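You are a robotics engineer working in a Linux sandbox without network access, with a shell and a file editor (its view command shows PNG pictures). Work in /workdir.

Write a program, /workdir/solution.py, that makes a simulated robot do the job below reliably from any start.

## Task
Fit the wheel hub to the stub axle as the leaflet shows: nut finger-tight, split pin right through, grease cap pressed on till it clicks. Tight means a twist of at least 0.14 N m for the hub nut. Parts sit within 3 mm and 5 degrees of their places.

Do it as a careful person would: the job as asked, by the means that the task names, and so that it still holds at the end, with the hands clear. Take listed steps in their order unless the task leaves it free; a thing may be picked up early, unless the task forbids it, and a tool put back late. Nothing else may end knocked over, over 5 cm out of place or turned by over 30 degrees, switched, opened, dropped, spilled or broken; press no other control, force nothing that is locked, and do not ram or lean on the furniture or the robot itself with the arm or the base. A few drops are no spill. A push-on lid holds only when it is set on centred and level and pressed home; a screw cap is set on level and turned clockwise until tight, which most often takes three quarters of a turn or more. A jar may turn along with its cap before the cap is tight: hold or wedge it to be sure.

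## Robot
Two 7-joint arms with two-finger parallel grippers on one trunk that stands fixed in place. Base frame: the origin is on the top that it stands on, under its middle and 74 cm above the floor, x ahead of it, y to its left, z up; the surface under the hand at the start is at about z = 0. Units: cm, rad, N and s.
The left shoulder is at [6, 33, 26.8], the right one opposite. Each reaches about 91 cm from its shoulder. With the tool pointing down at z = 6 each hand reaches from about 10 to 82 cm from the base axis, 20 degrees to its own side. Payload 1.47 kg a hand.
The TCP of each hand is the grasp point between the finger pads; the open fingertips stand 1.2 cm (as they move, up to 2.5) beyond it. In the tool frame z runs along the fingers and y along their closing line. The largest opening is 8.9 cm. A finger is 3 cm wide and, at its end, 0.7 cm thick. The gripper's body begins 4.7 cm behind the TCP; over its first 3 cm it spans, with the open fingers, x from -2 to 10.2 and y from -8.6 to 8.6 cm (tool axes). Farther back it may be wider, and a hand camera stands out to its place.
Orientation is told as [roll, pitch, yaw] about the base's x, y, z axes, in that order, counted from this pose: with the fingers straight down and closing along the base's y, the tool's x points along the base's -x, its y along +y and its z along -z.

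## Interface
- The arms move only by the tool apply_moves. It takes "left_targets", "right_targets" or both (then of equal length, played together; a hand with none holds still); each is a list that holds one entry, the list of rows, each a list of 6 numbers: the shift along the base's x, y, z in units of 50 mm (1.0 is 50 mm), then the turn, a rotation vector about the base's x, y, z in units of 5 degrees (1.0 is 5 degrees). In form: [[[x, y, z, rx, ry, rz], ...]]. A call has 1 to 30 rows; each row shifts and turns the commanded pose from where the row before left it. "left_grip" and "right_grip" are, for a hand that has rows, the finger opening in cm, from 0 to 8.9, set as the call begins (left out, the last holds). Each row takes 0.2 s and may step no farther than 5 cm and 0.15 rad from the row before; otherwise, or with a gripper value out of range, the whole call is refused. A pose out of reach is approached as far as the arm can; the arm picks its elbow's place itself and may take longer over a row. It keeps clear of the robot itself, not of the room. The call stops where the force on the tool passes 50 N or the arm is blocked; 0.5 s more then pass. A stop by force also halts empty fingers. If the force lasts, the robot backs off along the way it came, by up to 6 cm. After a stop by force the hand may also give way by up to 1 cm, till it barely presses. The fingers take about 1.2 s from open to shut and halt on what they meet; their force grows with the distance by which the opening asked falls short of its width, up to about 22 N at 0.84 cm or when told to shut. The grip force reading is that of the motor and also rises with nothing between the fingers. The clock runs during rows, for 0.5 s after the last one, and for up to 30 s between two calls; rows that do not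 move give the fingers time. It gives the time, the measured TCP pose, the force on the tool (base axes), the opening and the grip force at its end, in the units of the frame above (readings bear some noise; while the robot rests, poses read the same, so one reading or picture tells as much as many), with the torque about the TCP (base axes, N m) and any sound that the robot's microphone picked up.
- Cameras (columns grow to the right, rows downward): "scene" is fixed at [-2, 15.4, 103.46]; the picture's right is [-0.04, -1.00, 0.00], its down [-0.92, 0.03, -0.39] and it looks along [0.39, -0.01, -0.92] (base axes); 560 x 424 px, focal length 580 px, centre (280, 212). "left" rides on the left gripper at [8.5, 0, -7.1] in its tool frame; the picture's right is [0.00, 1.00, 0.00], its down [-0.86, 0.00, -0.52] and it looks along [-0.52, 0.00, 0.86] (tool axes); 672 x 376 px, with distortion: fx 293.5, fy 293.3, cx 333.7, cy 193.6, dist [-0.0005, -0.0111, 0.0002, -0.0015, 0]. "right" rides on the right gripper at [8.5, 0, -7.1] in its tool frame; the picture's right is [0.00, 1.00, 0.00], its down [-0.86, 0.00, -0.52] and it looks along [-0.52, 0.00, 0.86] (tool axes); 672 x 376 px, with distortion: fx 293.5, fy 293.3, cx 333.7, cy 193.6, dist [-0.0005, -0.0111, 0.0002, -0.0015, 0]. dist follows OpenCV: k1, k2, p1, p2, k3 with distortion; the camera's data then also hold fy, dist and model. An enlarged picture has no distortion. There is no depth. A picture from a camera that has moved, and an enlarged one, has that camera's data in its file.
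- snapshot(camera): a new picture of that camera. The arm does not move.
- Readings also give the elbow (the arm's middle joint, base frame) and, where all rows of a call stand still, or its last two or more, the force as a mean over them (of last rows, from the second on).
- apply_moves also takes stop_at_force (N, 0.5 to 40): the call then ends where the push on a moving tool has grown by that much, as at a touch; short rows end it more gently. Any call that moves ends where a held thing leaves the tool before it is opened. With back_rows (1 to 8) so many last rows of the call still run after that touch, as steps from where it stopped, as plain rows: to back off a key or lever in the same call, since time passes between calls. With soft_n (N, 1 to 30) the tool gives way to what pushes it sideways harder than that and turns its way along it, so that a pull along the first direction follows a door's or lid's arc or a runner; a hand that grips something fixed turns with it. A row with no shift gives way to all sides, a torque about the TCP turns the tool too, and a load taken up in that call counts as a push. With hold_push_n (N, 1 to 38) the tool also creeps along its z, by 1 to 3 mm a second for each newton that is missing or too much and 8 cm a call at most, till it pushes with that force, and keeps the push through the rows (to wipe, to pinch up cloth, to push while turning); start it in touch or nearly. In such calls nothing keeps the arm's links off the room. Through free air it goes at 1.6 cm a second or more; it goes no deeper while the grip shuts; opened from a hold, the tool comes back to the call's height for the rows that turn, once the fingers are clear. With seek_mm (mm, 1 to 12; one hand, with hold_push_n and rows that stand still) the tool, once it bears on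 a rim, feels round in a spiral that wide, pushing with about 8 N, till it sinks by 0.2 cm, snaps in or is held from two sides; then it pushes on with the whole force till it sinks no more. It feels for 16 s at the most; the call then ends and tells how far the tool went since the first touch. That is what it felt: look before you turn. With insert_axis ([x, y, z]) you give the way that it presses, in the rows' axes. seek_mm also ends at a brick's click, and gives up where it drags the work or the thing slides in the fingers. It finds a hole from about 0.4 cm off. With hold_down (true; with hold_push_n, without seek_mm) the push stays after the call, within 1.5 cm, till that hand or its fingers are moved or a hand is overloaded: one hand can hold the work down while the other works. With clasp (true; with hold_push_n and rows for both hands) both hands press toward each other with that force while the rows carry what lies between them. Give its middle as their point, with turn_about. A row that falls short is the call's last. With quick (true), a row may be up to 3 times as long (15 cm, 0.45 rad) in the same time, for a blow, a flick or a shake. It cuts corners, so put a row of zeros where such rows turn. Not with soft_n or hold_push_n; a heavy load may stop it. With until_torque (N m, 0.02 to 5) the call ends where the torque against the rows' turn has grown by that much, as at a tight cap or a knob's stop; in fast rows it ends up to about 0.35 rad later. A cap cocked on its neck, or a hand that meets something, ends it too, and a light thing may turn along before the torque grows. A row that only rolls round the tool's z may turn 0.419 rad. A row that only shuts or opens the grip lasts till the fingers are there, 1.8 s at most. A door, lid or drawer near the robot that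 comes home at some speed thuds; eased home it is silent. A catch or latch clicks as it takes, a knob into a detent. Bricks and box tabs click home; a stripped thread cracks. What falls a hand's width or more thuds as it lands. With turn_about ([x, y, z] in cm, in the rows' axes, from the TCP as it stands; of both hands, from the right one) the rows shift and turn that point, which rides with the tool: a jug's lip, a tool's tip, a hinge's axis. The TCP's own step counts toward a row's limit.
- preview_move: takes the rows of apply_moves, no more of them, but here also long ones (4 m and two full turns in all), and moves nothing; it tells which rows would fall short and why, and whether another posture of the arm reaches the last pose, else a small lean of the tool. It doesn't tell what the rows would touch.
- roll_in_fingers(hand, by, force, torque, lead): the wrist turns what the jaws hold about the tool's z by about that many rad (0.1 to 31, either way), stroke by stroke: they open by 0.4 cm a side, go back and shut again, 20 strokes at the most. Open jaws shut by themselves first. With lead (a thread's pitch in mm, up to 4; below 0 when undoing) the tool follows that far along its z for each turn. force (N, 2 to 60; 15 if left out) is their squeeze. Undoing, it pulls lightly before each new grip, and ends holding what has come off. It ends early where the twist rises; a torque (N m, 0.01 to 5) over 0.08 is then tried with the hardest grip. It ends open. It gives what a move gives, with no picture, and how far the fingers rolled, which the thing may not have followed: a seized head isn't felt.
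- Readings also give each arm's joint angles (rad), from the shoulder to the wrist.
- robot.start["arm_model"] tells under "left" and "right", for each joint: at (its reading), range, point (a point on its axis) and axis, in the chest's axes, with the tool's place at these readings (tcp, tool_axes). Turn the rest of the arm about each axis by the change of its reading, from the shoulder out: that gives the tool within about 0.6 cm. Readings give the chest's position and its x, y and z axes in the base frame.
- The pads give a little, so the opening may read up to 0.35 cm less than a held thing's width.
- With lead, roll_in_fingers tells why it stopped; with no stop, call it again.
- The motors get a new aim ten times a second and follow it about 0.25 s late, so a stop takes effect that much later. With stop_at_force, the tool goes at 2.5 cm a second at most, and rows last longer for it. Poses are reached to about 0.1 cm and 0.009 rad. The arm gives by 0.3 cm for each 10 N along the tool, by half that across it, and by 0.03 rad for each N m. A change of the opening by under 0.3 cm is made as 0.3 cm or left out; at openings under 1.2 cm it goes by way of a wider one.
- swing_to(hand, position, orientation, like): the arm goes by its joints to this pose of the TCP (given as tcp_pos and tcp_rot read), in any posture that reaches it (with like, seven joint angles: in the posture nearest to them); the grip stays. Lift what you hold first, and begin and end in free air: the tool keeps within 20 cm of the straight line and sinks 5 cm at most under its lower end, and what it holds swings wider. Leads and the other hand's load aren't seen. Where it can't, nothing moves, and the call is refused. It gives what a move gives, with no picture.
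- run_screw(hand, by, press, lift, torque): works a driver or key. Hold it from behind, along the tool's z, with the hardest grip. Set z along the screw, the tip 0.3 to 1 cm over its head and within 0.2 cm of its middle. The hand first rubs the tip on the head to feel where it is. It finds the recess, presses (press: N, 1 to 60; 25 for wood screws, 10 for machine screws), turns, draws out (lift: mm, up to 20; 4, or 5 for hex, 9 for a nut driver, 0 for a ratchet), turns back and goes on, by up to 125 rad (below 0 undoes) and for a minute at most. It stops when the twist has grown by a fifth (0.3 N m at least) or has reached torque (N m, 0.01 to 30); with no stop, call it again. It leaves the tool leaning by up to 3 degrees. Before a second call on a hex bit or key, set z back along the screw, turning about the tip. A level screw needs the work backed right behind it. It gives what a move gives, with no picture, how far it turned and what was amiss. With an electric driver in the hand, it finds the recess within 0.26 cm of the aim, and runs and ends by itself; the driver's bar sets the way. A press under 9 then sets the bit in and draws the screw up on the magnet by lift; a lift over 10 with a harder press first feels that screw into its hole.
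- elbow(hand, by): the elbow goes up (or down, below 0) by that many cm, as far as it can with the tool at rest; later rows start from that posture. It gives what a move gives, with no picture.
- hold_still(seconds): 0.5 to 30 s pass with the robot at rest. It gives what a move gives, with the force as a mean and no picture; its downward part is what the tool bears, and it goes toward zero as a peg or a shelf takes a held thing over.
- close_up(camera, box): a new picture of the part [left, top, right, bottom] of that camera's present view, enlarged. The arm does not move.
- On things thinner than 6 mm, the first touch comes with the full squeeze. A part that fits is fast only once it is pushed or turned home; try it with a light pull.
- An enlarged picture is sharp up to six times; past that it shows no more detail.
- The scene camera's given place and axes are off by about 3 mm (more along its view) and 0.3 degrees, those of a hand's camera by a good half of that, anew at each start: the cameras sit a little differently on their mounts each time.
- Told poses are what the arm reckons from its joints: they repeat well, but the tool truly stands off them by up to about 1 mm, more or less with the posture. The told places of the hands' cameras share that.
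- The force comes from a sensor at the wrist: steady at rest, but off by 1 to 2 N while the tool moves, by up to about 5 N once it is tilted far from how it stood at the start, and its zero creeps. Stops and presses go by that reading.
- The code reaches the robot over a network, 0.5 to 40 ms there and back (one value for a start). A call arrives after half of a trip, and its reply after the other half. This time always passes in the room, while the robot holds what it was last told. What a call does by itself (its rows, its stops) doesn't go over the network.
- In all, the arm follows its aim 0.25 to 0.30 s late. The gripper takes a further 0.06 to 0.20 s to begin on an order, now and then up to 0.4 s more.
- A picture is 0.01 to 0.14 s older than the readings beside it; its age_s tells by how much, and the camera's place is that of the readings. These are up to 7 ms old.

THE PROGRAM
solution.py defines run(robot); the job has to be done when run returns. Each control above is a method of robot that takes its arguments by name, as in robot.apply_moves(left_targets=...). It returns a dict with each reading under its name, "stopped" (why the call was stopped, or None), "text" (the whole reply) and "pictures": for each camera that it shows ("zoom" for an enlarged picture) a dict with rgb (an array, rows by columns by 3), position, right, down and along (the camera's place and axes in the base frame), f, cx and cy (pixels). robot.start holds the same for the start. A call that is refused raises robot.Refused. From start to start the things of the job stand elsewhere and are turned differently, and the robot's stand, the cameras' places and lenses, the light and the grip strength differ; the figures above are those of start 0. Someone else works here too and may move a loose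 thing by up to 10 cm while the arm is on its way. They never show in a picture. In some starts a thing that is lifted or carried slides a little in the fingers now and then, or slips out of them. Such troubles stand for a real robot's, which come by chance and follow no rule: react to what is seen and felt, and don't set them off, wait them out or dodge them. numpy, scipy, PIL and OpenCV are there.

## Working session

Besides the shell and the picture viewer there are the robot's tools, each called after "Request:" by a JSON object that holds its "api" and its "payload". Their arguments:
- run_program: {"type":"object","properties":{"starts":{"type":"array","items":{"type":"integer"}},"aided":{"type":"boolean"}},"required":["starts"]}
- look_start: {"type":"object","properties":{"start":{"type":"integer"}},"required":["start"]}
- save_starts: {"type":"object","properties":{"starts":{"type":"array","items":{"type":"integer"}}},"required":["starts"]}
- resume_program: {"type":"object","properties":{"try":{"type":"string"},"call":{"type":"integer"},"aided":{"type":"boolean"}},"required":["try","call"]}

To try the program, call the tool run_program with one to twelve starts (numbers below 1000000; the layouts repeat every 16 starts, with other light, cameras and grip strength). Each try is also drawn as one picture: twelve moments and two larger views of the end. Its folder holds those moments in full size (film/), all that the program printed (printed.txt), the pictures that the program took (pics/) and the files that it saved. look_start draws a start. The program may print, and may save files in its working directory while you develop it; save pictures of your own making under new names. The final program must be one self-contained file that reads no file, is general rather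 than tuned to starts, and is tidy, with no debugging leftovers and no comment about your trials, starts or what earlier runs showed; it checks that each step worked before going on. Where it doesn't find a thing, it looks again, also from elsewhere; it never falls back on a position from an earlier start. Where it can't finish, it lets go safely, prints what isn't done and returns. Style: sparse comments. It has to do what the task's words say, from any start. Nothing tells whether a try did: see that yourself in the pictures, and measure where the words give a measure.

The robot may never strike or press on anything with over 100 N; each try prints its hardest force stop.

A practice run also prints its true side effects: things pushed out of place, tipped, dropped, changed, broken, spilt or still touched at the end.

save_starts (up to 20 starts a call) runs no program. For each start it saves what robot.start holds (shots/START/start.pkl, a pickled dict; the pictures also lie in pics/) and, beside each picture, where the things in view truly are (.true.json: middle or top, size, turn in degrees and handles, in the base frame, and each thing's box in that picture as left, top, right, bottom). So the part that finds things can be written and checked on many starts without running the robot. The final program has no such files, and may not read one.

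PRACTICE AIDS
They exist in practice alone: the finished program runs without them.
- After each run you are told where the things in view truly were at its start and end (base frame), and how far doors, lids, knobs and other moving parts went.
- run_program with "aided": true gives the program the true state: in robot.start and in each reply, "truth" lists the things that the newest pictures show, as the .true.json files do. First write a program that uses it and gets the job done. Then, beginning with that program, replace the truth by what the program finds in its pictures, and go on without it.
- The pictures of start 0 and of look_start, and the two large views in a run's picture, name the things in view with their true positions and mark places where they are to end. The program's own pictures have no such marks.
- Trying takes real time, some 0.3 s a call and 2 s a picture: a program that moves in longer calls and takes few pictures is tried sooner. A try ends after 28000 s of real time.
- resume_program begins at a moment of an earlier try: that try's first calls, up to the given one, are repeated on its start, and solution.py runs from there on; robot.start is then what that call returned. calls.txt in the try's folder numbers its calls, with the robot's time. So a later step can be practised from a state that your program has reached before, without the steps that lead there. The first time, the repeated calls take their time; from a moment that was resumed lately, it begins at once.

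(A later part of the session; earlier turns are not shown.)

```bash
cd /workdir && dev/lg 043_start48 95 130 230 | grep -v "axle_in"; dev/lg 043_start54 180 215 230 | grep -v axle_in; dev/lg 043_start51 655 800 200 | grep -v "axle_in\|put_back\|OOR\|get_free"
```

```text
 96.9 on_axle -> <grease seal [33.95 12.74 4.25] 0.0 q0.68> True #70 A0.76[33.95 12.74 4.32]t1 B0.78[33.95 12.74 4.39]t2 TRUE [33.9,12.8,4.6] z[4.2,4.9] yaw -166.0 tilt 0
 96.9 fit ======== grease seal #70
 96.9 state large bearing #70
 96.9 plan_grasp -> <left WALL turn 120 lean -0.65 shift 1> 
 102.2 approach -> <large bearing [57.19 23.32 -0.] -0.0 q0.89> <left WALL turn 120 lean -0.65 shift 1> #74 TRUE [57.2,23.4,0.8] z[0.0,1.5] yaw 108.0 tilt 0
 112.0 TROUBLE in pick : the fingers missed the large bearing p[54.25 27.26 9.31] F[0.4 0. 0.2] Mz-0.08 o1.89 g0.0
 113.7 put_back #82
 120.5 note #88<large bearing [62.11 22.23 -0.01] 0.0 q0.83>
 120.5 look_round #88 missing []
 120.5 plan_grasp -> <left WALL turn 80 lean -0.65 shift 1> 
 128.1 approach -> <large bearing [62.11 22.24 0.01] -0.0 q0.96> <left WALL turn 80 lean -0.65 shift 1> #92 TRUE [62.1,22.3,0.8] z[0.0,1.5] yaw 110.0 tilt 0
 180.7 on_axle -> <bearing spacer [36.82 -15.51 6.56] -0.0 q0.92> True #124 A0.79[36.74 -15.54 6.6]t2 B0.92[36.82 -15.51 6.56]t0 TRUE [36.7,-15.6,7.6] z[6.5,8.8] yaw 37.0 tilt 0
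 180.7 fit ======== bearing spacer #124
 180.7 state wheel hub #124
 180.7 plan_grasp -> <right turn 270 lean 0 shift 0> 
 187.9 approach -> <wheel hub [30.14 -6.53 0.07] 39.1 q0.74> <right turn 270 lean 0 shift 0> #128 TRUE [30.1,-6.7,2.7] z[0.0,5.4] yaw -142.0 tilt 0
 198.9 TROUBLE in pick : the fingers missed the wheel hub p[30.13 -6.55 12.69] F[0.1 0.1 0.] Mz0.0 o6.37 g0.1
 200.7 put_back #136
 206.6 note #142<wheel hub [29.07 1.72 0.04] 46.4 q0.67>
 206.6 look_round #142 missing []
 206.6 plan_grasp -> <right turn 180 lean 0 shift 0> 
 211.4 approach -> <wheel hub [29.08 1.81 0.07] 44.2 q0.79> <right turn 180 lean 0 shift 0> #147 TRUE [29.0,1.7,2.7] z[0.0,5.4] yaw -135.0 tilt 0
 655.8 look_round #447 missing ['split pin']
 662.3 note #455<split pin [16.43 -0.23 1.3] 328.9 q0.46>
 662.3 look_round #455 missing []
 662.3 plan_grasp -> <left turn 180 lean 0 shift -1.25> 
 674.4 plan_grasp -> <left turn 180 lean 0 shift -1.25> 
 678.0 approach -> <split pin [16.92 -1.56 1.3] 329.7 q0.69> <left turn 180 lean 0 shift -1.25> #464 TRUE [17.9,-2.2,0.6] z[0.4,0.7] yaw 150.0 tilt 179
 681.9 #467 [15.8,-0.95,3.81] F [-0.2,0.7,0.1] ['st 10: touch']
 688.8 TROUBLE in pick : the fingers missed the split pin p[15.77 -0.84 10.83] F[-0.2 0.6 -0.8] Mz-0.01 o2.2 g0.0
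 695.8 note #477<split pin [16.87 -1.18 1.3] 329.5 q0.54>
 695.8 look_round #478 missing []
 695.8 plan_grasp -> <left turn 180 lean 0.15 shift -1.25> 
 701.9 approach -> <split pin [16.99 -1.75 1.3] 331.5 q0.64> <left turn 180 lean 0.15 shift -1.25> #482 TRUE [17.8,-2.3,0.6] z[0.4,0.7] yaw 150.0 tilt 179
 705.9 #485 [16.32,-1.38,4.01] F [-0.6,0.6,0.1] ['st 9: touch']
 712.6 TROUBLE in pick : the fingers missed the split pin p[17.24 -1.86 10.98] F[-0.4 0.6 -0.4] Mz0.0 o2.2 g0.0
 720.2 note #496<split pin [16.57 -1.75 1.3] 329.5 q0.56>
 720.2 look_round #497 missing []
 720.2 plan_grasp -> <left turn 0 lean -0.15 shift 1.25> 
 734.4 approach -> <split pin [16. -1.86 1.3] 328.9 q0.70> <left turn 0 lean -0.15 shift 1.25> #504 TRUE [17.6,-2.8,0.6] z[0.4,0.7] yaw 150.0 tilt 179
 745.4 TROUBLE in pick : the fingers missed the split pin p[16.22 -1.93 10.99] F[-0.5 0.5 0.1] Mz0.01 o2.2 g0.1
 759.5 note #519<split pin [16.56 -1.71 1.3] 329.4 q0.57>
 759.5 look_round #520 missing []
 759.5 plan_grasp -> <right turn 180 lean 0 shift -1.25> 
```

```bash
cd /workdir && wc -l src/*.py && cat src/a_geom.py src/e_room.py src/f_arm.py
```

```text
   85 src/a_geom.py
  222 src/b_view.py
  181 src/c_parts.py
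  114 src/d_find.py
   97 src/e_room.py
  222 src/f_arm.py
  199 src/g_bench.py
  313 src/h_job.py
  324 src/i_job.py
 1757 total
"""Fits a wheel hub to a stub axle. Units: cm, rad, N."""
from contextlib import suppress
from dataclasses import dataclass
from itertools import product

import cv2
import numpy as np
from scipy import ndimage
from scipy.optimize import least_squares
from scipy.spatial.transform import Rotation

PI = np.pi
UP = np.array([0.0, 0.0, 1.0])
TOOL_DOWN = np.diag([-1.0, 1.0, -1.0])


class Trouble(Exception):
    """A step did not work."""


class Dropped(Trouble):
    """A part has left the hand."""


class HeldUp(Trouble):
    """An arm did not get where it was sent."""


class Lost(Trouble):
    """A part is nowhere to be seen."""


# ---------------------------------------------------------------- geometry

def wrap(angle, period=2 * PI):
    return (angle + period / 2) % period - period / 2


def heading(angle):
    return np.array([np.cos(angle), np.sin(angle), 0.0])


def bearing(vector):
    return float(np.arctan2(vector[1], vector[0]))


def flat(vector):
    return float(np.hypot(vector[0], vector[1]))


def unit(vector):
    return vector / (np.linalg.norm(vector) + 1e-9)


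def angle_about(axis, start, end):
    return float(np.arctan2(axis @ np.cross(start, end), start @ end))


def at_height(point, z):
    return np.array([point[0], point[1], z], float)


def turned(vector):
    return Rotation.from_rotvec(vector).as_matrix()


def turn_between(start, end):
    return Rotation.from_matrix(end @ start.T).as_rotvec()


def tool_axes(yaw, lean=0.0):
    """Fingers down, the camera looking along yaw; a lean above 0 lowers the camera's side."""
    return turned(UP * yaw) @ turned([0.0, -lean, 0.0]) @ TOOL_DOWN


def yaw_and_lean(axes):
    yaw = bearing(axes[:, 1]) - PI / 2
    return yaw, float(np.arctan2(axes[:, 2] @ heading(yaw), -axes[2, 2]))


def tip_reach(opening):
    """How far the fingertips stand beyond the TCP."""
    return np.sqrt(5.5 ** 2 - (opening / 2 - 0.9) ** 2) - 2.98




# ---------------------------------------------------------------- what is in the way

@dataclass
class Solid:
    """A convex body: all that lies behind its planes."""
    normals: np.ndarray
    offsets: np.ndarray

    def distance(self, points):
        return (points @ self.normals.T - self.offsets).max(-1)

    def hit_by(self, origin, rays, margin, within=np.inf):
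        slopes = rays @ self.normals.T
        lengths = (self.offsets + margin - self.normals @ origin) / np.where(slopes == 0, 1e-9, slopes)
        return np.where(slopes < 0, lengths, 0).max(1) < np.where(slopes < 0, within, lengths).min(1)

    def hides(self, origin, points):
        return self.hit_by(origin, points - origin, 0, 0.995)


def upright(centre, reaches, top, bottom=-1.0, yaw=0.0):
    """An upright prism whose sides, evenly turned, lie that far from the centre."""
    sides = np.array([heading(yaw + 2 * PI * k / len(reaches)) for k in range(len(reaches))])
    return Solid(np.vstack([sides, UP, -UP]), np.r_[sides @ centre + reaches, top, -bottom])


def column(centre, radius, top, bottom=-1.0):
    return upright(centre, [radius] * 12, top, bottom)


def solid_of(thing):
    return column(thing.middle, thing.radius, thing.foot[2] + thing.kind.height)


def leaflet_solid(middle, facing):
    ahead, across = heading(facing), heading(facing + PI / 2)
    slope = np.arctan2(LEAFLET_HALF_DEPTH, LEAFLET_HEIGHT)
    faces = [side * ahead * np.cos(slope) + UP * np.sin(slope) for side in (1, -1)]
    normals = np.array(faces + [across, -across, UP, -UP])
    reaches = [LEAFLET_HALF_DEPTH * np.cos(slope)] * 2 + [LEAFLET_HALF_WIDTH] * 2 + [LEAFLET_HEIGHT, -1.0]
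    return Solid(normals, normals @ middle + reaches + 1.2)


CAMERA_MAST = column(np.zeros(3), 2.5, 110)
MAST_FITTINGS = [column(np.zeros(3), 5.0, 6), upright(np.zeros(3), [7.3, 4.5, 11, 4.5], 13, 9)]


def block(xs, ys, zs):
    return np.stack(np.meshgrid(xs, ys, zs), -1).reshape(-1, 3)


HAND_BODY = np.vstack([block(np.linspace(-2.1, 2.1, 4), np.linspace(-5, 5, 9), [-4.6]),
                       block(np.linspace(-3.3, 3.3, 4), np.linspace(-5.2, 5.2, 7), [-8, -11.5, -15]),
                       block([-5.8, 5.5], [-1.7, 0, 1.7], [-8, -12]),
                       block([7.3, 9.2, 11], np.linspace(-3, 3, 5), [-6.5, -9.8]),
                       block([-5, 0, 5], [-5, 0, 5], [-17, -21])])
FINGER_THICKNESS = [(0.0, 0.7), (0.8, 0.7), (1.3, 1.4), (2.6, 1.7), (4.0, 2.0)]


def hand_points(openings):
    """Points on the hand, in its own frame, with the fingers at each of the openings."""
    points = [HAND_BODY]
    for opening in openings:
        for above, thickness in FINGER_THICKNESS:
            across = opening / 2 + np.linspace(0, thickness, 3)
            points.append(block(np.linspace(-1.5, 1.5, 5), np.r_[across, -across], [tip_reach(opening) - above]))
        root, knuckle = (opening / 2 + 2, tip_reach(opening) - 4), (5.7 + 0.35 * opening, -3.3 - 0.37 * opening)
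        points += [block([-0.8, 0.8], [-y, y], [z]) for y, z in np.linspace(root, knuckle, 5)[1:]]
    return np.vstack(points)


def clearance(points, solids):
    return min((solid.distance(points).min() for solid in solids), default=np.inf)


def unexplained(view, solids):
    """Patches on the bench that none of the solids accounts for, each as its middle and its size in cm."""
    odd = ~view.bare[::2, ::2]
    rows, columns = np.nonzero(odd)
    rays = view.rays(2 * np.c_[columns, rows])
    odd[rows, columns] = ~np.any([solid.hit_by(view.place, rays, 0.4) for solid in solids], axis=0)
    labels, count = ndimage.label(ndimage.binary_dilation(odd), np.ones((3, 3)))
    patches = []
    for label in range(1, count + 1):
        patch = labels == label
        pixels = 2.0 * np.argwhere(patch & odd)[:, ::-1]
        if len(pixels) < 5 or not view.holds(pixels, 3).all():
            continue
        places = view.onto(pixels, 1.0)
        middle = (places.min(0) + places.max(0)) / 2
        size = np.linalg.norm(places - middle, axis=1).max()
        around = view.bare[::2, ::2][ndimage.binary_dilation(patch, iterations=2) & ~patch]
        if 0.5 < size < 16 and view.scale(middle) > 3.5 and around.mean() > 0.25:
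            patches.append((middle, size))
    return patches

# ---------------------------------------------------------------- the arms

ROW_SHIFT, ROW_TURN = 5.0, np.radians(5)
SHOULDER_HEIGHT, WRIST_BACK, WRIST_OFFSET, WRIST_RANGE = 26.8, 24.7, 7.6, 2.9
UPPER_ARM, FOREARM = np.array([29.3, 5.25]), np.array([34.25, 7.75])
STRETCH, LINK_RADIUS = (10.5, 63.5), 5.5
WIDE_OPEN, MILD_LEAN = 8.9, 0.4


def steps_between(start, start_axes, end, end_axes, step):
    shift, turn = end - start, turn_between(start_axes, end_axes)
    count = int(max(1, np.ceil(np.linalg.norm(shift) / step), np.ceil(np.linalg.norm(turn) / 0.14)))
    return [np.r_[shift, turn] / count] * count


class Arm:
    """One arm with its camera. It keeps track of the commanded pose, which the rows build on."""

    def __init__(self, robot, side):
        self.robot, self.side = robot, side
        self.base = np.array([6.0, 33.0 if side == "left" else -33.0, 0.0])
        self.mirror = np.array([-1, 1, -1, 1, -1, 1, -1]) if side == "left" else np.ones(7)
        self.readings = robot.start
        self.aim, self.aim_axes = self.position, self.axes
        self.lens = robot.start["pictures"][side]
        place, axes = camera_pose(self.lens)
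        self.mount = self.axes.T @ (place - self.position), self.axes.T @ axes
        self.mount_error = np.zeros(6)
        self.bench = bench_tint(self.lens["rgb"])
        self.home = self.base + 25 * heading(bearing(self.position - self.base)) + 60 * UP
        self.axle, self.clicks = None, 0

    def reading(self, name):
        return np.array(self.readings[f"{self.side}_{name}"], float)

    @property
    def position(self):
        return self.reading("tcp_pos")

    @property
    def axes(self):
        return Rotation.from_euler("xyz", self.reading("tcp_rot")).as_matrix() @ TOOL_DOWN

    @property
    def opening(self):
        return float(self.reading("opening"))

    @property
    def stopped(self):
        return self.readings.get("stopped")

    def play(self, steps, grip=None, **options):
        """Plays steps (shift in cm, turn in rad); tells whether they ran through."""
        if grip is not None:
            options[f"{self.side}_grip"] = float(np.clip(grip, 0, WIDE_OPEN))
        for first in range(0, len(steps), 30):
            part = np.array(steps[first:first + 30], float)
            rows = (part / np.repeat([ROW_SHIFT, ROW_TURN], 3)).tolist()
            self.readings = self.robot.apply_moves(**{f"{self.side}_targets": [rows]}, **options)
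            self.clicks += any(sound in self.readings["text"] for sound in ("snap", "click"))
            start, shift = self.aim, part[:, :3].sum(0)
            self.aim = start + shift
            for step in part:
                self.aim_axes = turned(step[3:]) @ self.aim_axes
            if self.stopped or "hold_push_n" in options or not self.at(self.aim, self.aim_axes, 0.5):
                if "on the row's line" in (self.stopped or "") and shift.any():
                    self.aim = start + shift * ((self.position - start) @ shift) / (shift @ shift)
                if not self.at(self.aim, self.aim_axes, 0.25):
                    self.aim = self.position
                if not self.at(self.position, self.aim_axes, 0.25):
                    self.aim_axes = self.axes
                if "left the tool" in (self.stopped or ""):
                    raise Dropped("a part slipped out of the fingers")
                return False
        return True

    def at(self, position, axes, within):
        turn = np.linalg.norm(turn_between(self.axes, axes))
        return np.linalg.norm(self.position - position) < within and turn < within / 12

    def move(self, position=None, axes=None, grip=None, step=3.0, **options):
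        """Goes in a straight line; tells whether it got there."""
        end = self.aim if position is None else position, self.aim_axes if axes is None else axes
        return self.play(steps_between(self.aim, self.aim_axes, *end, step), grip, **options)

    def trim(self):
        """In free air: makes up for what the measured pose lacks of the aim; tells whether it is there."""
        position, axes = self.aim, self.aim_axes
        if self.at(position, axes, 0.07):
            return True
        self.aim, self.aim_axes = self.position, self.axes
        return self.move(position, axes)

    def shift(self, by, **options):
        return self.move(self.aim + by, **options)

    def roll(self, angle, step=0.4, rise=0.0, **options):
        count = int(max(1, np.ceil(abs(angle) / step)))
        return self.play([np.array([0, 0, rise, 0, 0, angle]) / count] * count, **options)

    def grip(self, opening):
        self.play([np.zeros(6)], opening)

    def polar(self, position, axes):
        """A pose as the wrist's azimuth, distance and height about the arm's base, its roll and the tool's lean."""
        wrist = position - WRIST_BACK * axes[:, 2] - self.base
        yaw, lean = yaw_and_lean(axes)
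        return np.array([bearing(wrist), flat(wrist), wrist[2], wrap(bearing(wrist) - yaw - PI), lean])

    def from_polar(self, azimuth, distance, height, roll, lean):
        axes = tool_axes(azimuth - roll - PI, lean)
        return self.base + distance * heading(azimuth) + height * UP + WRIST_BACK * axes[:, 2], axes

    def posture(self, position, axes):
        """Joint angles for the pose with the arm in one upright plane, points along the arm, and its stretch."""
        down = axes[:, 2]
        hand = position - WRIST_BACK * down - self.base
        a, b = np.linalg.norm(UPPER_ARM), np.linalg.norm(FOREARM)
        offset = unit(np.cross(down, np.cross(heading(bearing(hand)), down)))
        for _ in range(6):
            wrist = hand - WRIST_OFFSET * offset
            ahead, out, up = heading(bearing(wrist)), flat(wrist), wrist[2] - SHOULDER_HEIGHT
            stretch = np.hypot(out, up)
            d = np.clip(stretch, b - a + 0.1, a + b - 0.1)
            rake = np.arctan2(out, up) - np.arccos((a * a + d * d - b * b) / (2 * a * d))
            shoulder = rake - bearing(UPPER_ARM)
            elbow = np.arccos((a * a + b * b - d * d) / (2 * a * b)) - bearing(UPPER_ARM) - bearing(FOREARM)
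            forearm = ahead * np.sin(elbow - shoulder) - UP * np.cos(elbow - shoulder)
            offset = unit(offset + 0.9 * unit(forearm - (forearm @ down) * down))
        roll = self.polar(position, axes)[3]
        joints = np.array([bearing(wrist), shoulder, 0, PI - elbow,
                           angle_about(forearm, np.cross(UP, ahead), np.cross(offset, down)),
                           np.arctan2(forearm @ offset, forearm @ down), roll + wrap(angle_about(down, offset, axes[:, 0]) - roll)])
        corners = np.array([SHOULDER_HEIGHT * UP, (SHOULDER_HEIGHT + a * np.cos(rake)) * UP + a * np.sin(rake) * ahead, wrist, hand])
        links = self.base + np.linspace(corners[:-1], corners[1:], 8).reshape(-1, 3)
        return joints * self.mirror, links, stretch * (1 if hand @ ahead > 0 else -1)

    def can_take(self, position, axes):
        """Whether the pose is in reach, with the wrist off its stops and not stretched out straight."""
        joints, _, stretch = self.posture(position, axes)
        roll = max(abs(joints[6]), abs(self.polar(position, axes)[3]))
        return STRETCH[0] < stretch < STRETCH[1] and roll <= WRIST_RANGE and abs(joints[4]) < 1.4 and joints[5] > 0.15

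    def strain(self, position, axes):
        """What speaks against the posture: a wrist stretched out straight, an elbow folded tight."""
        joints = self.posture(position, axes)[0]
        return 5 * max(0, 0.55 - joints[5]) + 12 * max(0, joints[3] - 2.88)

    def clearance(self, position, axes, points, solids):
        """The least gap between the solids and the arm, or the points that ride with its tool."""
        own_base = column(self.base, 6.8, SHOULDER_HEIGHT + 6)
        return min(clearance(position + points @ axes.T, solids + [own_base]),
                   clearance(self.posture(position, axes)[1], solids) - LINK_RADIUS)

    def solids(self):
        """This arm as something that the other has to keep clear of."""
        return [column(self.base, 8.0, 60), column(self.position, 11.0, 110, self.position[2] - 3)]

    def arc(self, position, axes, height):
        """Poses round the arm's base, at that height, from over the present pose to over the given one."""
        (yaw, lean), (end_yaw, end_lean) = yaw_and_lean(self.aim_axes), yaw_and_lean(axes)
        stops = [self.polar(at_height(place, height), tool_axes(*angles)) for place, angles in (
            (self.aim, (yaw, lean)), (self.aim, (yaw, np.clip(lean, -MILD_LEAN, MILD_LEAN))),
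            (position, (end_yaw, np.clip(end_lean, -MILD_LEAN, MILD_LEAN))), (position, (end_yaw, end_lean)))]
        way = [stops[0]]
        for start, end in zip(stops, stops[1:]):
            change = np.abs(end - start)
            turn = abs((end - start) @ [1, 0, 0, -1, 0]) + change[4]
            length = np.hypot(change[0] * max(start[1], end[1]), change[1])
            way += list(np.linspace(start, end, int(np.ceil(max(length / 3.5, turn / 0.13) - 1e-3)) + 1)[1:])
        way = np.array(way + [stops[-1]] * (len(way) == 1))
        ceiling = SHOULDER_HEIGHT + np.sqrt(np.maximum((STRETCH[1] - 1) ** 2 - (way[:, 1] - WRIST_OFFSET) ** 2, 0))
        ends = [self.polar(self.aim, self.aim_axes)[2], self.polar(position, axes)[2]]
        way[:, 2] = np.minimum(way[:, 2], np.maximum(ceiling, min(ends)))
        return [self.from_polar(*values) for values in way]

    def follow(self, poses, **options):
        poses = [(self.aim, self.aim_axes)] + poses
        return self.play([step for a, b in zip(poses, poses[1:]) for step in steps_between(*a, *b, 4.5)], **options)

    def swing(self, position, axes):
        """Goes there by the joints, ending with the arm in one upright plane; tells whether it got there."""
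        try:
            self.readings = self.robot.swing_to(
                hand=self.side, position=position.tolist(), like=self.posture(position, axes)[0].tolist(),
                orientation=Rotation.from_matrix(axes @ TOOL_DOWN).as_euler("xyz").tolist())
        except self.robot.Refused:
            return False
        there = self.at(position, axes, 0.4)
        self.aim, self.aim_axes = (position, axes) if there else (self.position, self.axes)
        return there and not self.stopped

    def straighten(self):
        """Brings the elbow back into the arm's plane and the wrist off its stop, where they have strayed."""
        pose = self.polar(self.aim, self.aim_axes)
        strays = np.abs(self.reading("joint angles") - self.posture(self.aim, self.aim_axes)[0])
        if abs(pose[4]) < MILD_LEAN + 0.05 and (strays[2] > 0.2 or strays[6] > 0.5):
            pose[3] = np.clip(pose[3], -WRIST_RANGE, WRIST_RANGE)
            self.swing(*self.from_polar(*pose))

    def outward_yaw(self, point):
        """The yaw that puts the camera on the far side of the point, with the wrist in the middle of its range."""
        return bearing(point - self.base) + PI

    def holding(self):
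        return self.opening > 0.5 and self.reading("finger_force") > 1.0

    def view(self, picture):
        pose = self.position + self.axes @ self.mount[0], self.axes @ self.mount[1]
        return View(picture, pose, self.mount_error, self.bench)

    def snapshot(self):
        return self.view(self.robot.snapshot(camera=self.side)["pictures"][self.side])

    def close_up(self, point, half):
        """An enlarged picture that shows at least half cm round the point."""
        whole = self.view(self.lens)
        halves = whole.size / 2 * np.clip(half * whole.scale(point) / (whole.size[1] / 2), 1 / 6, 1)
        middle = np.clip(whole.project(point), halves, whole.size - halves)
        box = np.round(np.r_[middle - halves, middle + halves]).astype(int).tolist()
        return self.view(self.robot.close_up(camera=self.side, box=box)["pictures"]["zoom"])
```

```bash
cd /workdir && cat src/g_bench.py
```

```text
# ---------------------------------------------------------------- getting about and finding things

class Bench:
    """What is known of the bench, and the ways of the arms over it."""

    def __init__(self, robot):
        self.arms = [Arm(robot, side) for side in ("left", "right")]
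        self.axle, self.hole = None, 0.0
        self.room, self.stack, self.rest = [CAMERA_MAST], [], []
        self.loose, self.to_fit, self.fitted = {}, list(ORDER), []
        self.load = np.zeros((0, 3))

    def other(self, arm):
        return self.arms[arm is self.arms[0]]

    def obstacles(self, arm, without=None):
        loose = [solid_of(thing) for thing in self.loose.values() if thing is not without]
        rest = self.rest if without is None or without.foot[2] < RIB_TOP / 2 else []
        return self.room + self.stack + loose + rest + self.other(arm).solids()

    def travel(self, position, axes, grip=None):
        """Goes to a height where the way is clear, round to the pose, and down on it."""
        arm = self.arm
        solids = self.obstacles(arm)
        points = np.vstack([hand_points([arm.opening, grip or arm.opening]), self.load])
        for _ in range(2):
            way = self.plan_way(position, axes, points, solids)
            there = abs(way[0][0][2] - arm.aim[2]) < 0.1 or arm.move(at_height(arm.aim, way[0][0][2]))
            if there and arm.follow(way[1:], grip=grip):
                arm.straighten()
                if arm.at(position, axes, 0.07) or arm.move(position, axes) and arm.trim():
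                    return
            self.get_free()
        raise HeldUp(f"the {arm.side} arm was held up on its way")

    def plan_way(self, position, axes, points, solids):
        arm = self.arm
        level, best = max(arm.aim[2], position[2]), (-np.inf, None)
        for height in np.r_[np.arange(level, max(level + 1, 42), 3.0), np.arange(level - 3, 14, -3.0)]:
            way = arm.arc(position, axes, height)
            gap = min(arm.clearance(*pose, points, solids) for pose in way[int(height >= level):])
            if gap > best[0] + 0.2:
                best = gap, way
            if gap > 1.5:
                break
        return best[1]

    def get_free(self):
        """After a hold-up: rises a little, sets the tool more upright and the arm in its plane."""
        arm = self.arm
        yaw, lean = yaw_and_lean(arm.aim_axes)
        arm.move(at_height(arm.aim, max(arm.aim[2], min(arm.aim[2] + 6, 24))), tool_axes(yaw, np.clip(lean, -0.2, 0.2)))
        pose = arm.polar(arm.aim, tool_axes(*np.clip(yaw_and_lean(arm.aim_axes), [-9, -0.2], [9, 0.2])))
        pose[3] = np.clip(pose[3], -WRIST_RANGE + 0.2, WRIST_RANGE - 0.2)
        arm.swing(*arm.from_polar(*pose))

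    def park(self):
        self.travel(self.arm.home, tool_axes(self.arm.outward_yaw(self.arm.home)))

    def use(self, arm):
        """Hands the work over to that arm."""
        if arm is not self.arm:
            self.park()
            self.arm = arm
        if arm.axle is None:
            arm.straighten()
            self.calibrate()

    def find_fixtures(self):
        """Draws both arms back, then finds the axle, the leaflet and the wall."""
        for arm in self.arms:
            arm.move(arm.home)
        views = []
        for yaw, lean in ((0, 0), (0, -0.3), (0.6, -0.1), (-0.6, -0.1)):
            for arm in self.arms:
                if views[1:] and not arm.move(arm.home, tool_axes(yaw, lean)):
                    arm.swing(arm.home, tool_axes(yaw, lean))
                views.append(arm.snapshot())
            if self.find_axle(views[-2:]) and self.find_leaflet(views):
                break
        else:
            raise Trouble("the stub axle and its leaflet were not found")
        before = self.axle + 10 * heading(self.hole + PI / 2)
        self.arm = min(self.arms, key=lambda arm: flat(before - arm.base))
        self.use(self.arm)

    def find_axle(self, views):
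        for guess in plate_candidates(views):
            if self.axle is None:
                _, arm = max(zip(views, self.arms), key=lambda pair: pair[0].prospect(guess))
                foot, hole, quality = fit_axle(arm.close_up(guess + 5 * UP, 11), guess)
                if quality > 0.5:
                    self.axle, self.hole = foot, hole
        return self.axle is not None

    def find_leaflet(self, views):
        """Also settles the way of the pin: from the right, as one faces the leaflet."""
        middle, facing, quality = fit_leaflet(views, self.axle)
        if quality < 0.12:
            return False
        self.hole = facing - PI / 2 + wrap(self.hole - facing + PI / 2, PI)
        out = heading(self.hole + PI / 2)
        back_edge = min(np.percentile(view.onto(np.argwhere(view.bare)[:, ::-1], 0) @ out, 0.5) for view in views[:2])
        wall = np.clip(back_edge, middle @ out - 20, middle @ out - LEAFLET_HALF_DEPTH)
        self.room += [leaflet_solid(middle, facing), Solid(out[None], np.array([wall + 1]))]
        return True

    def calibrate(self):
        """Looks at the axle from several sides to learn where it is for this arm and how the camera sits."""
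        arm, views = self.arm, []
        for roll, height in ((0.0, 23), (1.9, 17.5), (0.8, 22), (0.0, 17.5), (-1.9, 17.5), (-0.8, 22)):
            self.travel(self.axle + height * UP, tool_axes(arm.outward_yaw(self.axle) - roll), WIDE_OPEN)
            views.append(arm.close_up(self.axle + 8 * UP, 5.5))
        covered_by = [(radius, thing.foot[2] + z, side) for thing in self.fitted if thing.kind is not PIN
                      for radius, z, side in thing.kind.rims][-4:]
        axle = adjust(views, self.axle, self.hole, covered_by)[1]
        axle[2] = self.touch(axle + AXLE_TOP * UP) - AXLE_TOP
        arm.mount_error, arm.axle, turn = adjust(views, axle, self.hole, covered_by)
        self.axle, self.hole = at_height(arm.axle, 0), self.hole + turn
        self.stack[:4] = [upright(self.axle, [6.0] * 4, 1.2, yaw=self.hole),
                          upright(self.axle, [4.6, 5.0] * 2, 4.3, yaw=self.hole),
                          column(self.axle, 1.4, 9.0), column(self.axle, 0.9, AXLE_TOP)]
        arm.shift(3 * UP, grip=WIDE_OPEN)

    def touch(self, point):
        """The height at which the shut fingertips meet something at about that point."""
        arm = self.arm
        yaw = yaw_and_lean(arm.aim_axes)[0]
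        arm.move(at_height(point, max(arm.aim[2], point[2] + 5)), tool_axes(yaw))
        arm.grip(0)
        arm.move(point + (tip_reach(0) + 0.7) * UP)
        if arm.shift(-1.4 * UP, step=0.1, stop_at_force=2.5):
            raise Trouble("nothing was felt under the fingertips")
        return arm.position[2] - tip_reach(0)

    def viewpoints(self, near):
        """Places to look from: over where a thing was, over the axle, then along the bench with either arm."""
        along, out = heading(self.hole), heading(self.hole + PI / 2)
        first = self.arm
        if near is not None:
            for roll in (0.0, 2.0, -2.0):
                yaw = first.outward_yaw(near) - roll
                yield first, at_height(near - 5 * heading(yaw), 27), tool_axes(yaw)
        for arm in (first, self.other(first)):
            for place in (0 * UP, 22 * along + 8 * out, -22 * along + 8 * out, 42 * along + 10 * out, -42 * along + 10 * out):
                for roll in (-2.36, -0.79, 0.79, 2.36):
                    yield arm, self.axle + place + 33 * UP, tool_axes(arm.outward_yaw(self.axle + place) - roll)

    def find(self, kinds, near=None):
        """Looks from one place after another till these parts are found."""
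        for arm, position, axes in list(self.viewpoints(near))[:14]:
            if all(kind in self.loose for kind in kinds):
                break
            points = hand_points([WIDE_OPEN])
            if arm.can_take(position, axes) and arm.clearance(position, axes, points, self.obstacles(arm)) > 1:
                try:
                    self.use(arm)
                    self.travel(position, axes, WIDE_OPEN)
                except Trouble:
                    continue
                self.look_round()

    def look_round(self):
        """Takes a close look at everything in view that is not known yet."""
        arm = self.arm
        known = self.room[:-1] + MAST_FITTINGS + self.stack + [solid_of(thing) for thing in self.loose.values()]
        known += [column(each.base, 7.0, 30) for each in self.arms]
        if all(kind in self.loose or kind not in self.to_fit for kind in (WASHER, PIN)):
            known += self.rest
        for middle, size in unexplained(arm.snapshot(), known):
            view = arm.close_up(middle, size + 2.5)
            self.note_rest(view)
            things = [recognise(view, kind, middle, size + 1.5) for kind in self.to_fit]
            taken = []
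            for thing in sorted(things, key=lambda thing: -thing.quality):
                taken_up = any(flat(thing.middle - other.middle) < max(thing.radius, other.radius) for other in taken)
                if thing.quality > 0.42 and not taken_up:
                    taken.append(thing)
                    self.note(thing)

    def note(self, thing):
        for other in list(self.loose.values()):
            if other.kind is not thing.kind and flat(thing.middle - other.middle) < max(thing.radius, other.radius):
                if other.quality > thing.quality:
                    return
                del self.loose[other.kind]
        if thing.kind not in self.loose or thing.quality > self.loose[thing.kind].quality - 0.15:
            self.loose[thing.kind] = thing

    def note_rest(self, view):
        blue = ndimage.binary_opening(view.blue, iterations=2)
        if blue.sum() > 500:
            places = view.onto(np.argwhere(blue)[::5, ::-1], 0.6)
            middle, sides, degrees = cv2.minAreaRect(places[:, :2].astype(np.float32))
            if 8 < max(sides) < 13:
                self.rest = [upright(at_height(middle, 0), np.tile(sides, 2) / 2, RIB_TOP, yaw=np.radians(degrees))]
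```

```bash
cd /workdir && cat src/h_job.py
```

```text
# ---------------------------------------------------------------- taking and holding

FINGER_HALF_WIDTH, PALM, HOVER, LOOK_HEIGHT = 1.5, 4.4, 7.0, 19.0


@dataclass
class Grasp:
    """A way to take a part; turn counts from the part's yaw where that matters, shift goes towards the camera."""
    kind: Kind
    arm: Arm
    turn: float
    lean: float = 0.0
    shift: float = 0.0
    by_wall = False

    @property
    def width(self):
        return self.kind.squeeze or self.kind.width

    @property
    def opening(self):
        return self.kind.width + (1.2 if self.kind.radius < 2.6 or self.kind is HUB else 1.5)

    @property
    def on_ground(self):
        return self.kind.tips[0] == 0 and not self.by_wall

    def yaw(self, thing):
        return self.turn + (thing.yaw if self.kind.marks else 0)

    def slant(self):
        """How much higher than their lowest corner the fingertips cross the part."""
        return (FINGER_HALF_WIDTH + self.shift * np.sign(self.lean)) * abs(np.sin(self.lean))

    def pose(self, thing):
        axes = tool_axes(self.yaw(thing), self.lean)
        crossing = thing.foot + (self.kind.tips[0] + self.slant()) * UP
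        return crossing + axes @ [self.shift, 0, -tip_reach(self.width)], axes

    def resembles(self, other):
        return self.arm is other.arm and self.lean == other.lean and abs(wrap(self.turn - other.turn)) < 0.6


class WallGrasp(Grasp):
    """For the large bearing, whose cone slips out of a grip across it: one finger's corner goes into the bore.

    Here shift, 1 or -1, tells on which side the wall is taken."""
    by_wall, width, opening = True, 0.78, 1.9

    def pose(self, thing):
        out, way = self.shift * heading(self.turn + PI / 2), np.sign(self.lean)
        axes = turned(0.14 * np.cross(out, UP)) @ tool_axes(self.turn, self.lean)
        corner = thing.foot + 1.345 * out - 0.26 * way * heading(self.turn) + (self.kind.height - 0.62) * UP
        return corner - axes @ [way * FINGER_HALF_WIDTH, -self.shift * self.width / 2, tip_reach(self.width)], axes


def grasps(arm, kind):
    """The ways to take such a part, each with what speaks against it."""
    if kind is PIN:
        ways = [(turn, lean * way, 1.25 * way) for turn, way in ((0, 1), (PI, -1)) for lean in (0, -0.15, -0.3)]
    else:
        turns = np.arange(0, 2 * PI, PI / 2 if kind is HUB else PI / 36)
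        shifts = (0,) if kind is HUB else (0, 0.4, 0.8, -0.4, -0.8)
        ways = product(turns, (0, 0.1, 0.2, 0.3, 0.4, -0.12), shifts)
    for way in ways:
        grasp = Grasp(kind, arm, *way)
        if kind.tips[0] + grasp.slant() <= kind.tips[1]:
            askew = abs(wrap(grasp.turn, PI / 3)) if kind is NUT else 0.1 * grasp.turn if kind is PIN else 0
            yield 8 * abs(grasp.lean) + (kind is not PIN) * abs(grasp.shift) + 6 * askew + 6 * (kind is LARGE), grasp
    if kind is LARGE:
        for way in product(np.arange(0, 2 * PI, PI / 18), (-0.65, 0.65), (1, -1)):
            yield 2.0 * (way[1] > 0), WallGrasp(kind, arm, *way)


@dataclass
class Hold:
    """How a part sits in the hand: its foot and its axes in the tool's frame."""
    grasp: Grasp
    offset: np.ndarray
    axes: np.ndarray

    @property
    def kind(self):
        return self.grasp.kind

    def foot(self, arm):
        return arm.position + arm.axes @ self.offset

    def tool_pose(self, foot, yaw):
        """Where the tool has to be for the part to stand upright there."""
        axes = turned(UP * yaw) @ self.axes.T
        return foot - axes @ self.offset, axes

    def points(self):
        if self.kind is PIN:
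            return self.offset + LEGS.points[::6] @ self.axes.T
        return self.offset + circles([(radius, z, 0) for radius, z in self.kind.profile], count=16).points @ self.axes.T


def refine(view, kind, foot, axes, frame, spread, shape=np.eye(3), hidden_by=None):
    """Fits the part's pose; spread bounds its shifts and tilts along the frame's axes and its turn about its own."""
    outline = kind.outline(view, foot, axes)
    outline = Outline(outline.points @ shape, outline.tangents @ shape)
    if hidden_by:
        outline = outline.pick(~hidden_by.hides(view.place, foot + outline.points @ axes.T))

    def pose(v):
        return foot + frame @ v[:3], turned(frame[:, :2] @ v[3:5]) @ axes @ turned(UP * v[5])

    fitted = pose(fit(view, outline, pose, np.maximum(spread, 1e-4), (0.08, 0.05, 0.03, 0.02))[0])
    return sharpness(view, outline, *fitted), *fitted


def best(fits):
    return max(fits, key=lambda entry: entry[0])


def measure_hold(arm, view, hold):
    """The hold as the picture shows it now, or None where the part does not show between the fingers."""
    kind, foot, axes = hold.kind, hold.foot(arm), arm.axes @ hold.axes
    ahead, across, down = arm.axes.T
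    squash = arm.opening / kind.width if kind.squeeze else 1
    shape = hold.axes.T @ np.diag([1, squash, 1]) @ hold.axes
    rims = kind.outline(view, foot, axes) if kind is PIN else circles(kind.rims, bearing((view.place - foot) @ axes))
    rims = Outline(rims.points @ shape, rims.tangents @ shape)

    def attempt(along, sink, pitch, tilt):
        pitched, found = turned(across * pitch) @ axes, foot
        for span, step in ((along, 0.1), (0.1, 0.03)):
            feet = lattice(found, (span, min(span, sink)), step, ahead, down)
            found = feet[search(view, rims, feet, 0.6 * step, pitched).argmax()]
        if kind.marks:
            turns = np.linspace(-0.2, 0.2, 21) if kind in (PIN, HUB) else np.arange(-0.5, 0.5, 0.03) * kind.period
            pitched = max((pitched @ turned(UP * turn) for turn in turns),
                          key=lambda turn: search(view, kind.marks, [found], 0.04, turn)[0])
        spread = [along, 0.06, max(sink, 0.02), 0, tilt, 0.1 * bool(kind.marks)]
        return refine(view, kind, found, pitched, arm.axes, spread, shape)

    if hold.grasp.by_wall:
        feet = [place_rims(view, kind.rims, foot - sag * UP, 0.6) for sag in (0, 0.2)]
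        quality, foot, axes = best(refine(view, kind, foot, axes, np.eye(3), [0.2, 0.2, 0.08, 0.04, 0.04, 0]) for foot in feet)
    else:
        as_taken = attempt(1.2 if kind is PIN else 0.2, 0, 0, 0.005)
        slid = best(attempt(1.2, 1.0, pitch, 0.1) for pitch in (0, 0.15, -0.15, 0.35, -0.35))
        quality, foot, axes = slid if slid[0] > as_taken[0] + 0.12 else as_taken
    return Hold(hold.grasp, arm.axes.T @ (foot - arm.position), arm.axes.T @ axes) if quality > 0.3 else None


class Handling(Bench):
    """Taking parts up, carrying them and putting them down."""

    def __init__(self, robot):
        super().__init__(robot)
        self.way_back = None

    def plan_grasp(self, thing, tried):
        """The best way to take the thing, with either arm."""
        kind, ways = thing.kind, []
        for arm in self.arms:
            outward = arm.outward_yaw(thing.foot)
            for cost, grasp in grasps(arm, kind):
                roll = abs(wrap(outward - grasp.yaw(thing)))
                cost += 0.15 * roll + 3 * sum(grasp.resembles(other) for other in tried)
                ways.append((cost + (0 if arm is self.arm else 1.5 if arm.axle is not None else 2.5), grasp))
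        solids = {arm: self.obstacles(arm, thing) for arm in self.arms}
        if self.arm.position[2] < 50:
            solids[self.other(self.arm)][-1] = column(self.arm.home, 11.0, 110, 57)
        least, chosen = np.inf, None
        for cost, grasp in sorted(ways, key=lambda way: way[0]):
            if cost >= least:
                break
            arm, (position, axes) = grasp.arm, grasp.pose(thing)
            hover = position - HOVER * axes[:, 2]
            if not (arm.can_take(position, axes) and arm.can_take(hover, axes)):
                continue
            cost += arm.strain(position, axes) * bool(grasp.lean)
            points, crowding = hand_points([grasp.opening, grasp.width]), 0
            cost += np.clip(-3 * clearance(position + points @ axes.T, MAST_FITTINGS), 0, 6)
            for place in (position, (position + hover) / 2, hover, hover + 4 * UP, hover + 8 * UP):
                gap = arm.clearance(place, axes, points, solids[arm])
                crowding = max(crowding, np.interp(gap, [-0.6, 0, 0.3, 0.8, 2], [30, 8, 3, 0.8, 0], left=np.inf))
                if cost + crowding >= least:
                    break
            else:
                least, chosen = cost + crowding, grasp
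        if chosen is None:
            raise Trouble(f"there is no room to take the {kind.name}")
        return chosen

    def approach(self, kind, tried):
        """Brings the open hand over the part and looks at it closely; gives the part and the grasp."""
        place = self.arm.position
        for _ in range(5):
            self.find([kind], place)
            if kind not in self.loose:
                raise Lost(f"the {kind.name} was not found")
            thing = self.loose[kind]
            grasp = self.plan_grasp(thing, tried)
            tried.append(grasp)
            self.use(grasp.arm)
            position, axes = grasp.pose(thing)
            self.travel(position - HOVER * axes[:, 2], axes, grasp.opening)
            view = self.arm.close_up(thing.middle + kind.height * 0.6 * UP, max(thing.radius, 2) + 1.3)
            seen = recognise(view, kind, thing.foot, 1.4, 0.02 if kind is PIN else 0.15)
            if seen.quality > 0.35:
                if kind.marks:
                    seen.yaw = thing.yaw + wrap(seen.yaw - thing.yaw, kind.period)
                self.loose[kind] = seen
                if flat(seen.foot - thing.foot) < 0.6 and abs(seen.yaw - thing.yaw) < 0.2:
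                    return seen, grasp
            else:
                place = self.loose.pop(kind).middle
            tried.pop()
        raise Trouble(f"the {kind.name} was not where it had been seen")

    def pick(self, kind, tried):
        """Takes the part off the bench; low parts are taken with the fingertips felt down to the ground."""
        thing, grasp = self.approach(kind, tried)
        arm = self.arm
        position, axes = grasp.pose(thing)
        down, draw_in = axes[:, 2], tip_reach(grasp.width) - tip_reach(grasp.opening)
        if not arm.move(position - (HOVER - 1) * down, axes):
            raise Trouble(f"the hand could not get at the {kind.name}")
        feel = (draw_in + 0.45) * grasp.on_ground
        through = (arm.move(position - 0.8 * down, step=0.5, stop_at_force=5) and arm.trim()
                   and arm.move(position + feel * down, step=0.12, stop_at_force=2.5))
        short = (position - arm.position) @ down + draw_in * grasp.on_ground
        del self.loose[kind]
        if not through and (not arm.stopped or short > (0.35 if feel else 0.2)):
            arm.shift(-HOVER * down)
            raise Trouble(f"the hand could not get at the {kind.name}")
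        if not through:
            arm.shift(-max(draw_in + 0.04, 0) * down * (kind is not PIN))
            thing.foot[2] += short * abs(down[2]) * grasp.on_ground
        elif feel:
            arm.move(position)
        hold = self.take_hold(thing, grasp)
        self.way_back = arm.aim, arm.aim_axes, grasp.opening
        if not arm.shift(-HOVER * down, step=1.5):
            raise Trouble(f"the {kind.name} could not be lifted")
        return hold

    def take_hold(self, thing, grasp):
        arm, kind = self.arm, thing.kind
        arm.grip(kind.squeeze)
        if not arm.holding() or not -0.8 < arm.opening - grasp.width < 0.5:
            arm.grip(grasp.opening)
            arm.shift(-HOVER * arm.aim_axes[:, 2])
            raise Trouble(f"the fingers missed the {kind.name}")
        offset = arm.axes.T @ (thing.foot - arm.position) * [1, grasp.by_wall, 1]
        axes = turned(thing.tilt) @ turned(UP * (thing.yaw if kind.marks else grasp.yaw(thing)))
        hold = Hold(grasp, offset, arm.axes.T @ axes)
        self.load = hold.points()
        return hold

    def put_back(self):
        """Sets down what the hand holds, where it came from if that can be reached, and lets go."""
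        arm = self.arm
        with suppress(Dropped):
            arm.play([np.zeros(6)] * 6)
            if arm.holding():
                opening = arm.opening + 1.2
                if self.way_back:
                    position, axes, opening = self.way_back
                    try:
                        self.travel(position - HOVER * axes[:, 2], axes)
                    except HeldUp:
                        position = at_height(arm.aim, 2.5)
                    arm.move(position, step=0.3, stop_at_force=3)
                arm.grip(opening)
                arm.shift(-HOVER * arm.aim_axes[:, 2])
        self.way_back, self.load = None, np.zeros((0, 3))

    def check_hold(self, hold):
        arm, kind = self.arm, hold.kind
        if arm.holding():
            centre = hold.foot(arm) + arm.axes @ hold.axes @ [EYE_TO_MIDDLE * (kind is PIN), 0, kind.height * 0.6]
            hold = measure_hold(arm, arm.close_up(centre, max(kind.radius, 2.0) + 0.8), hold)
            if hold:
                return hold
        raise Trouble(f"the {kind.name} is not in the hand as it should be")

    def line_up(self, hold, foot, yaw):
        """Measures the part in the hand and sets it upright there, until no more than a small move is left."""
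        for _ in range(3):
            hold = self.check_hold(hold)
            position, axes = hold.tool_pose(foot, yaw)
            close = self.arm.at(position, axes, 0.4)
            self.arm.move(position, axes, step=0.5)
            if close:
                break
        self.arm.trim()
        return hold

    def awkwardness(self, position, axes):
        """What speaks against that pose of the hand near the axle."""
        arm = self.arm
        gap = arm.clearance(at_height(position, 11), axes, hand_points([6.0]), self.room)
        roll = abs(arm.posture(position, axes)[0][6])
        return 0.3 * roll + arm.strain(position, axes) + max(0, 2 - gap) + 50 * (not arm.can_take(position, axes))

    def bring(self, hold, place, yaws):
        """Brings the part to place(yaw) at the best of the yaws and measures it there; gives the hold and the yaw."""
        yaw = min(yaws, key=lambda yaw: yaws[yaw] + self.awkwardness(*hold.tool_pose(place(yaw), yaw)))
        self.travel(*hold.tool_pose(place(yaw), yaw))
        return self.line_up(hold, place(yaw), yaw), yaw

    def let_go(self, hold):
        self.arm.grip(min(hold.grasp.opening, hold.kind.width + 0.9))
        self.way_back, self.load = None, np.zeros((0, 3))
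        self.arm.move(at_height(self.arm.aim, LOOK_HEIGHT), step=1.5)
```

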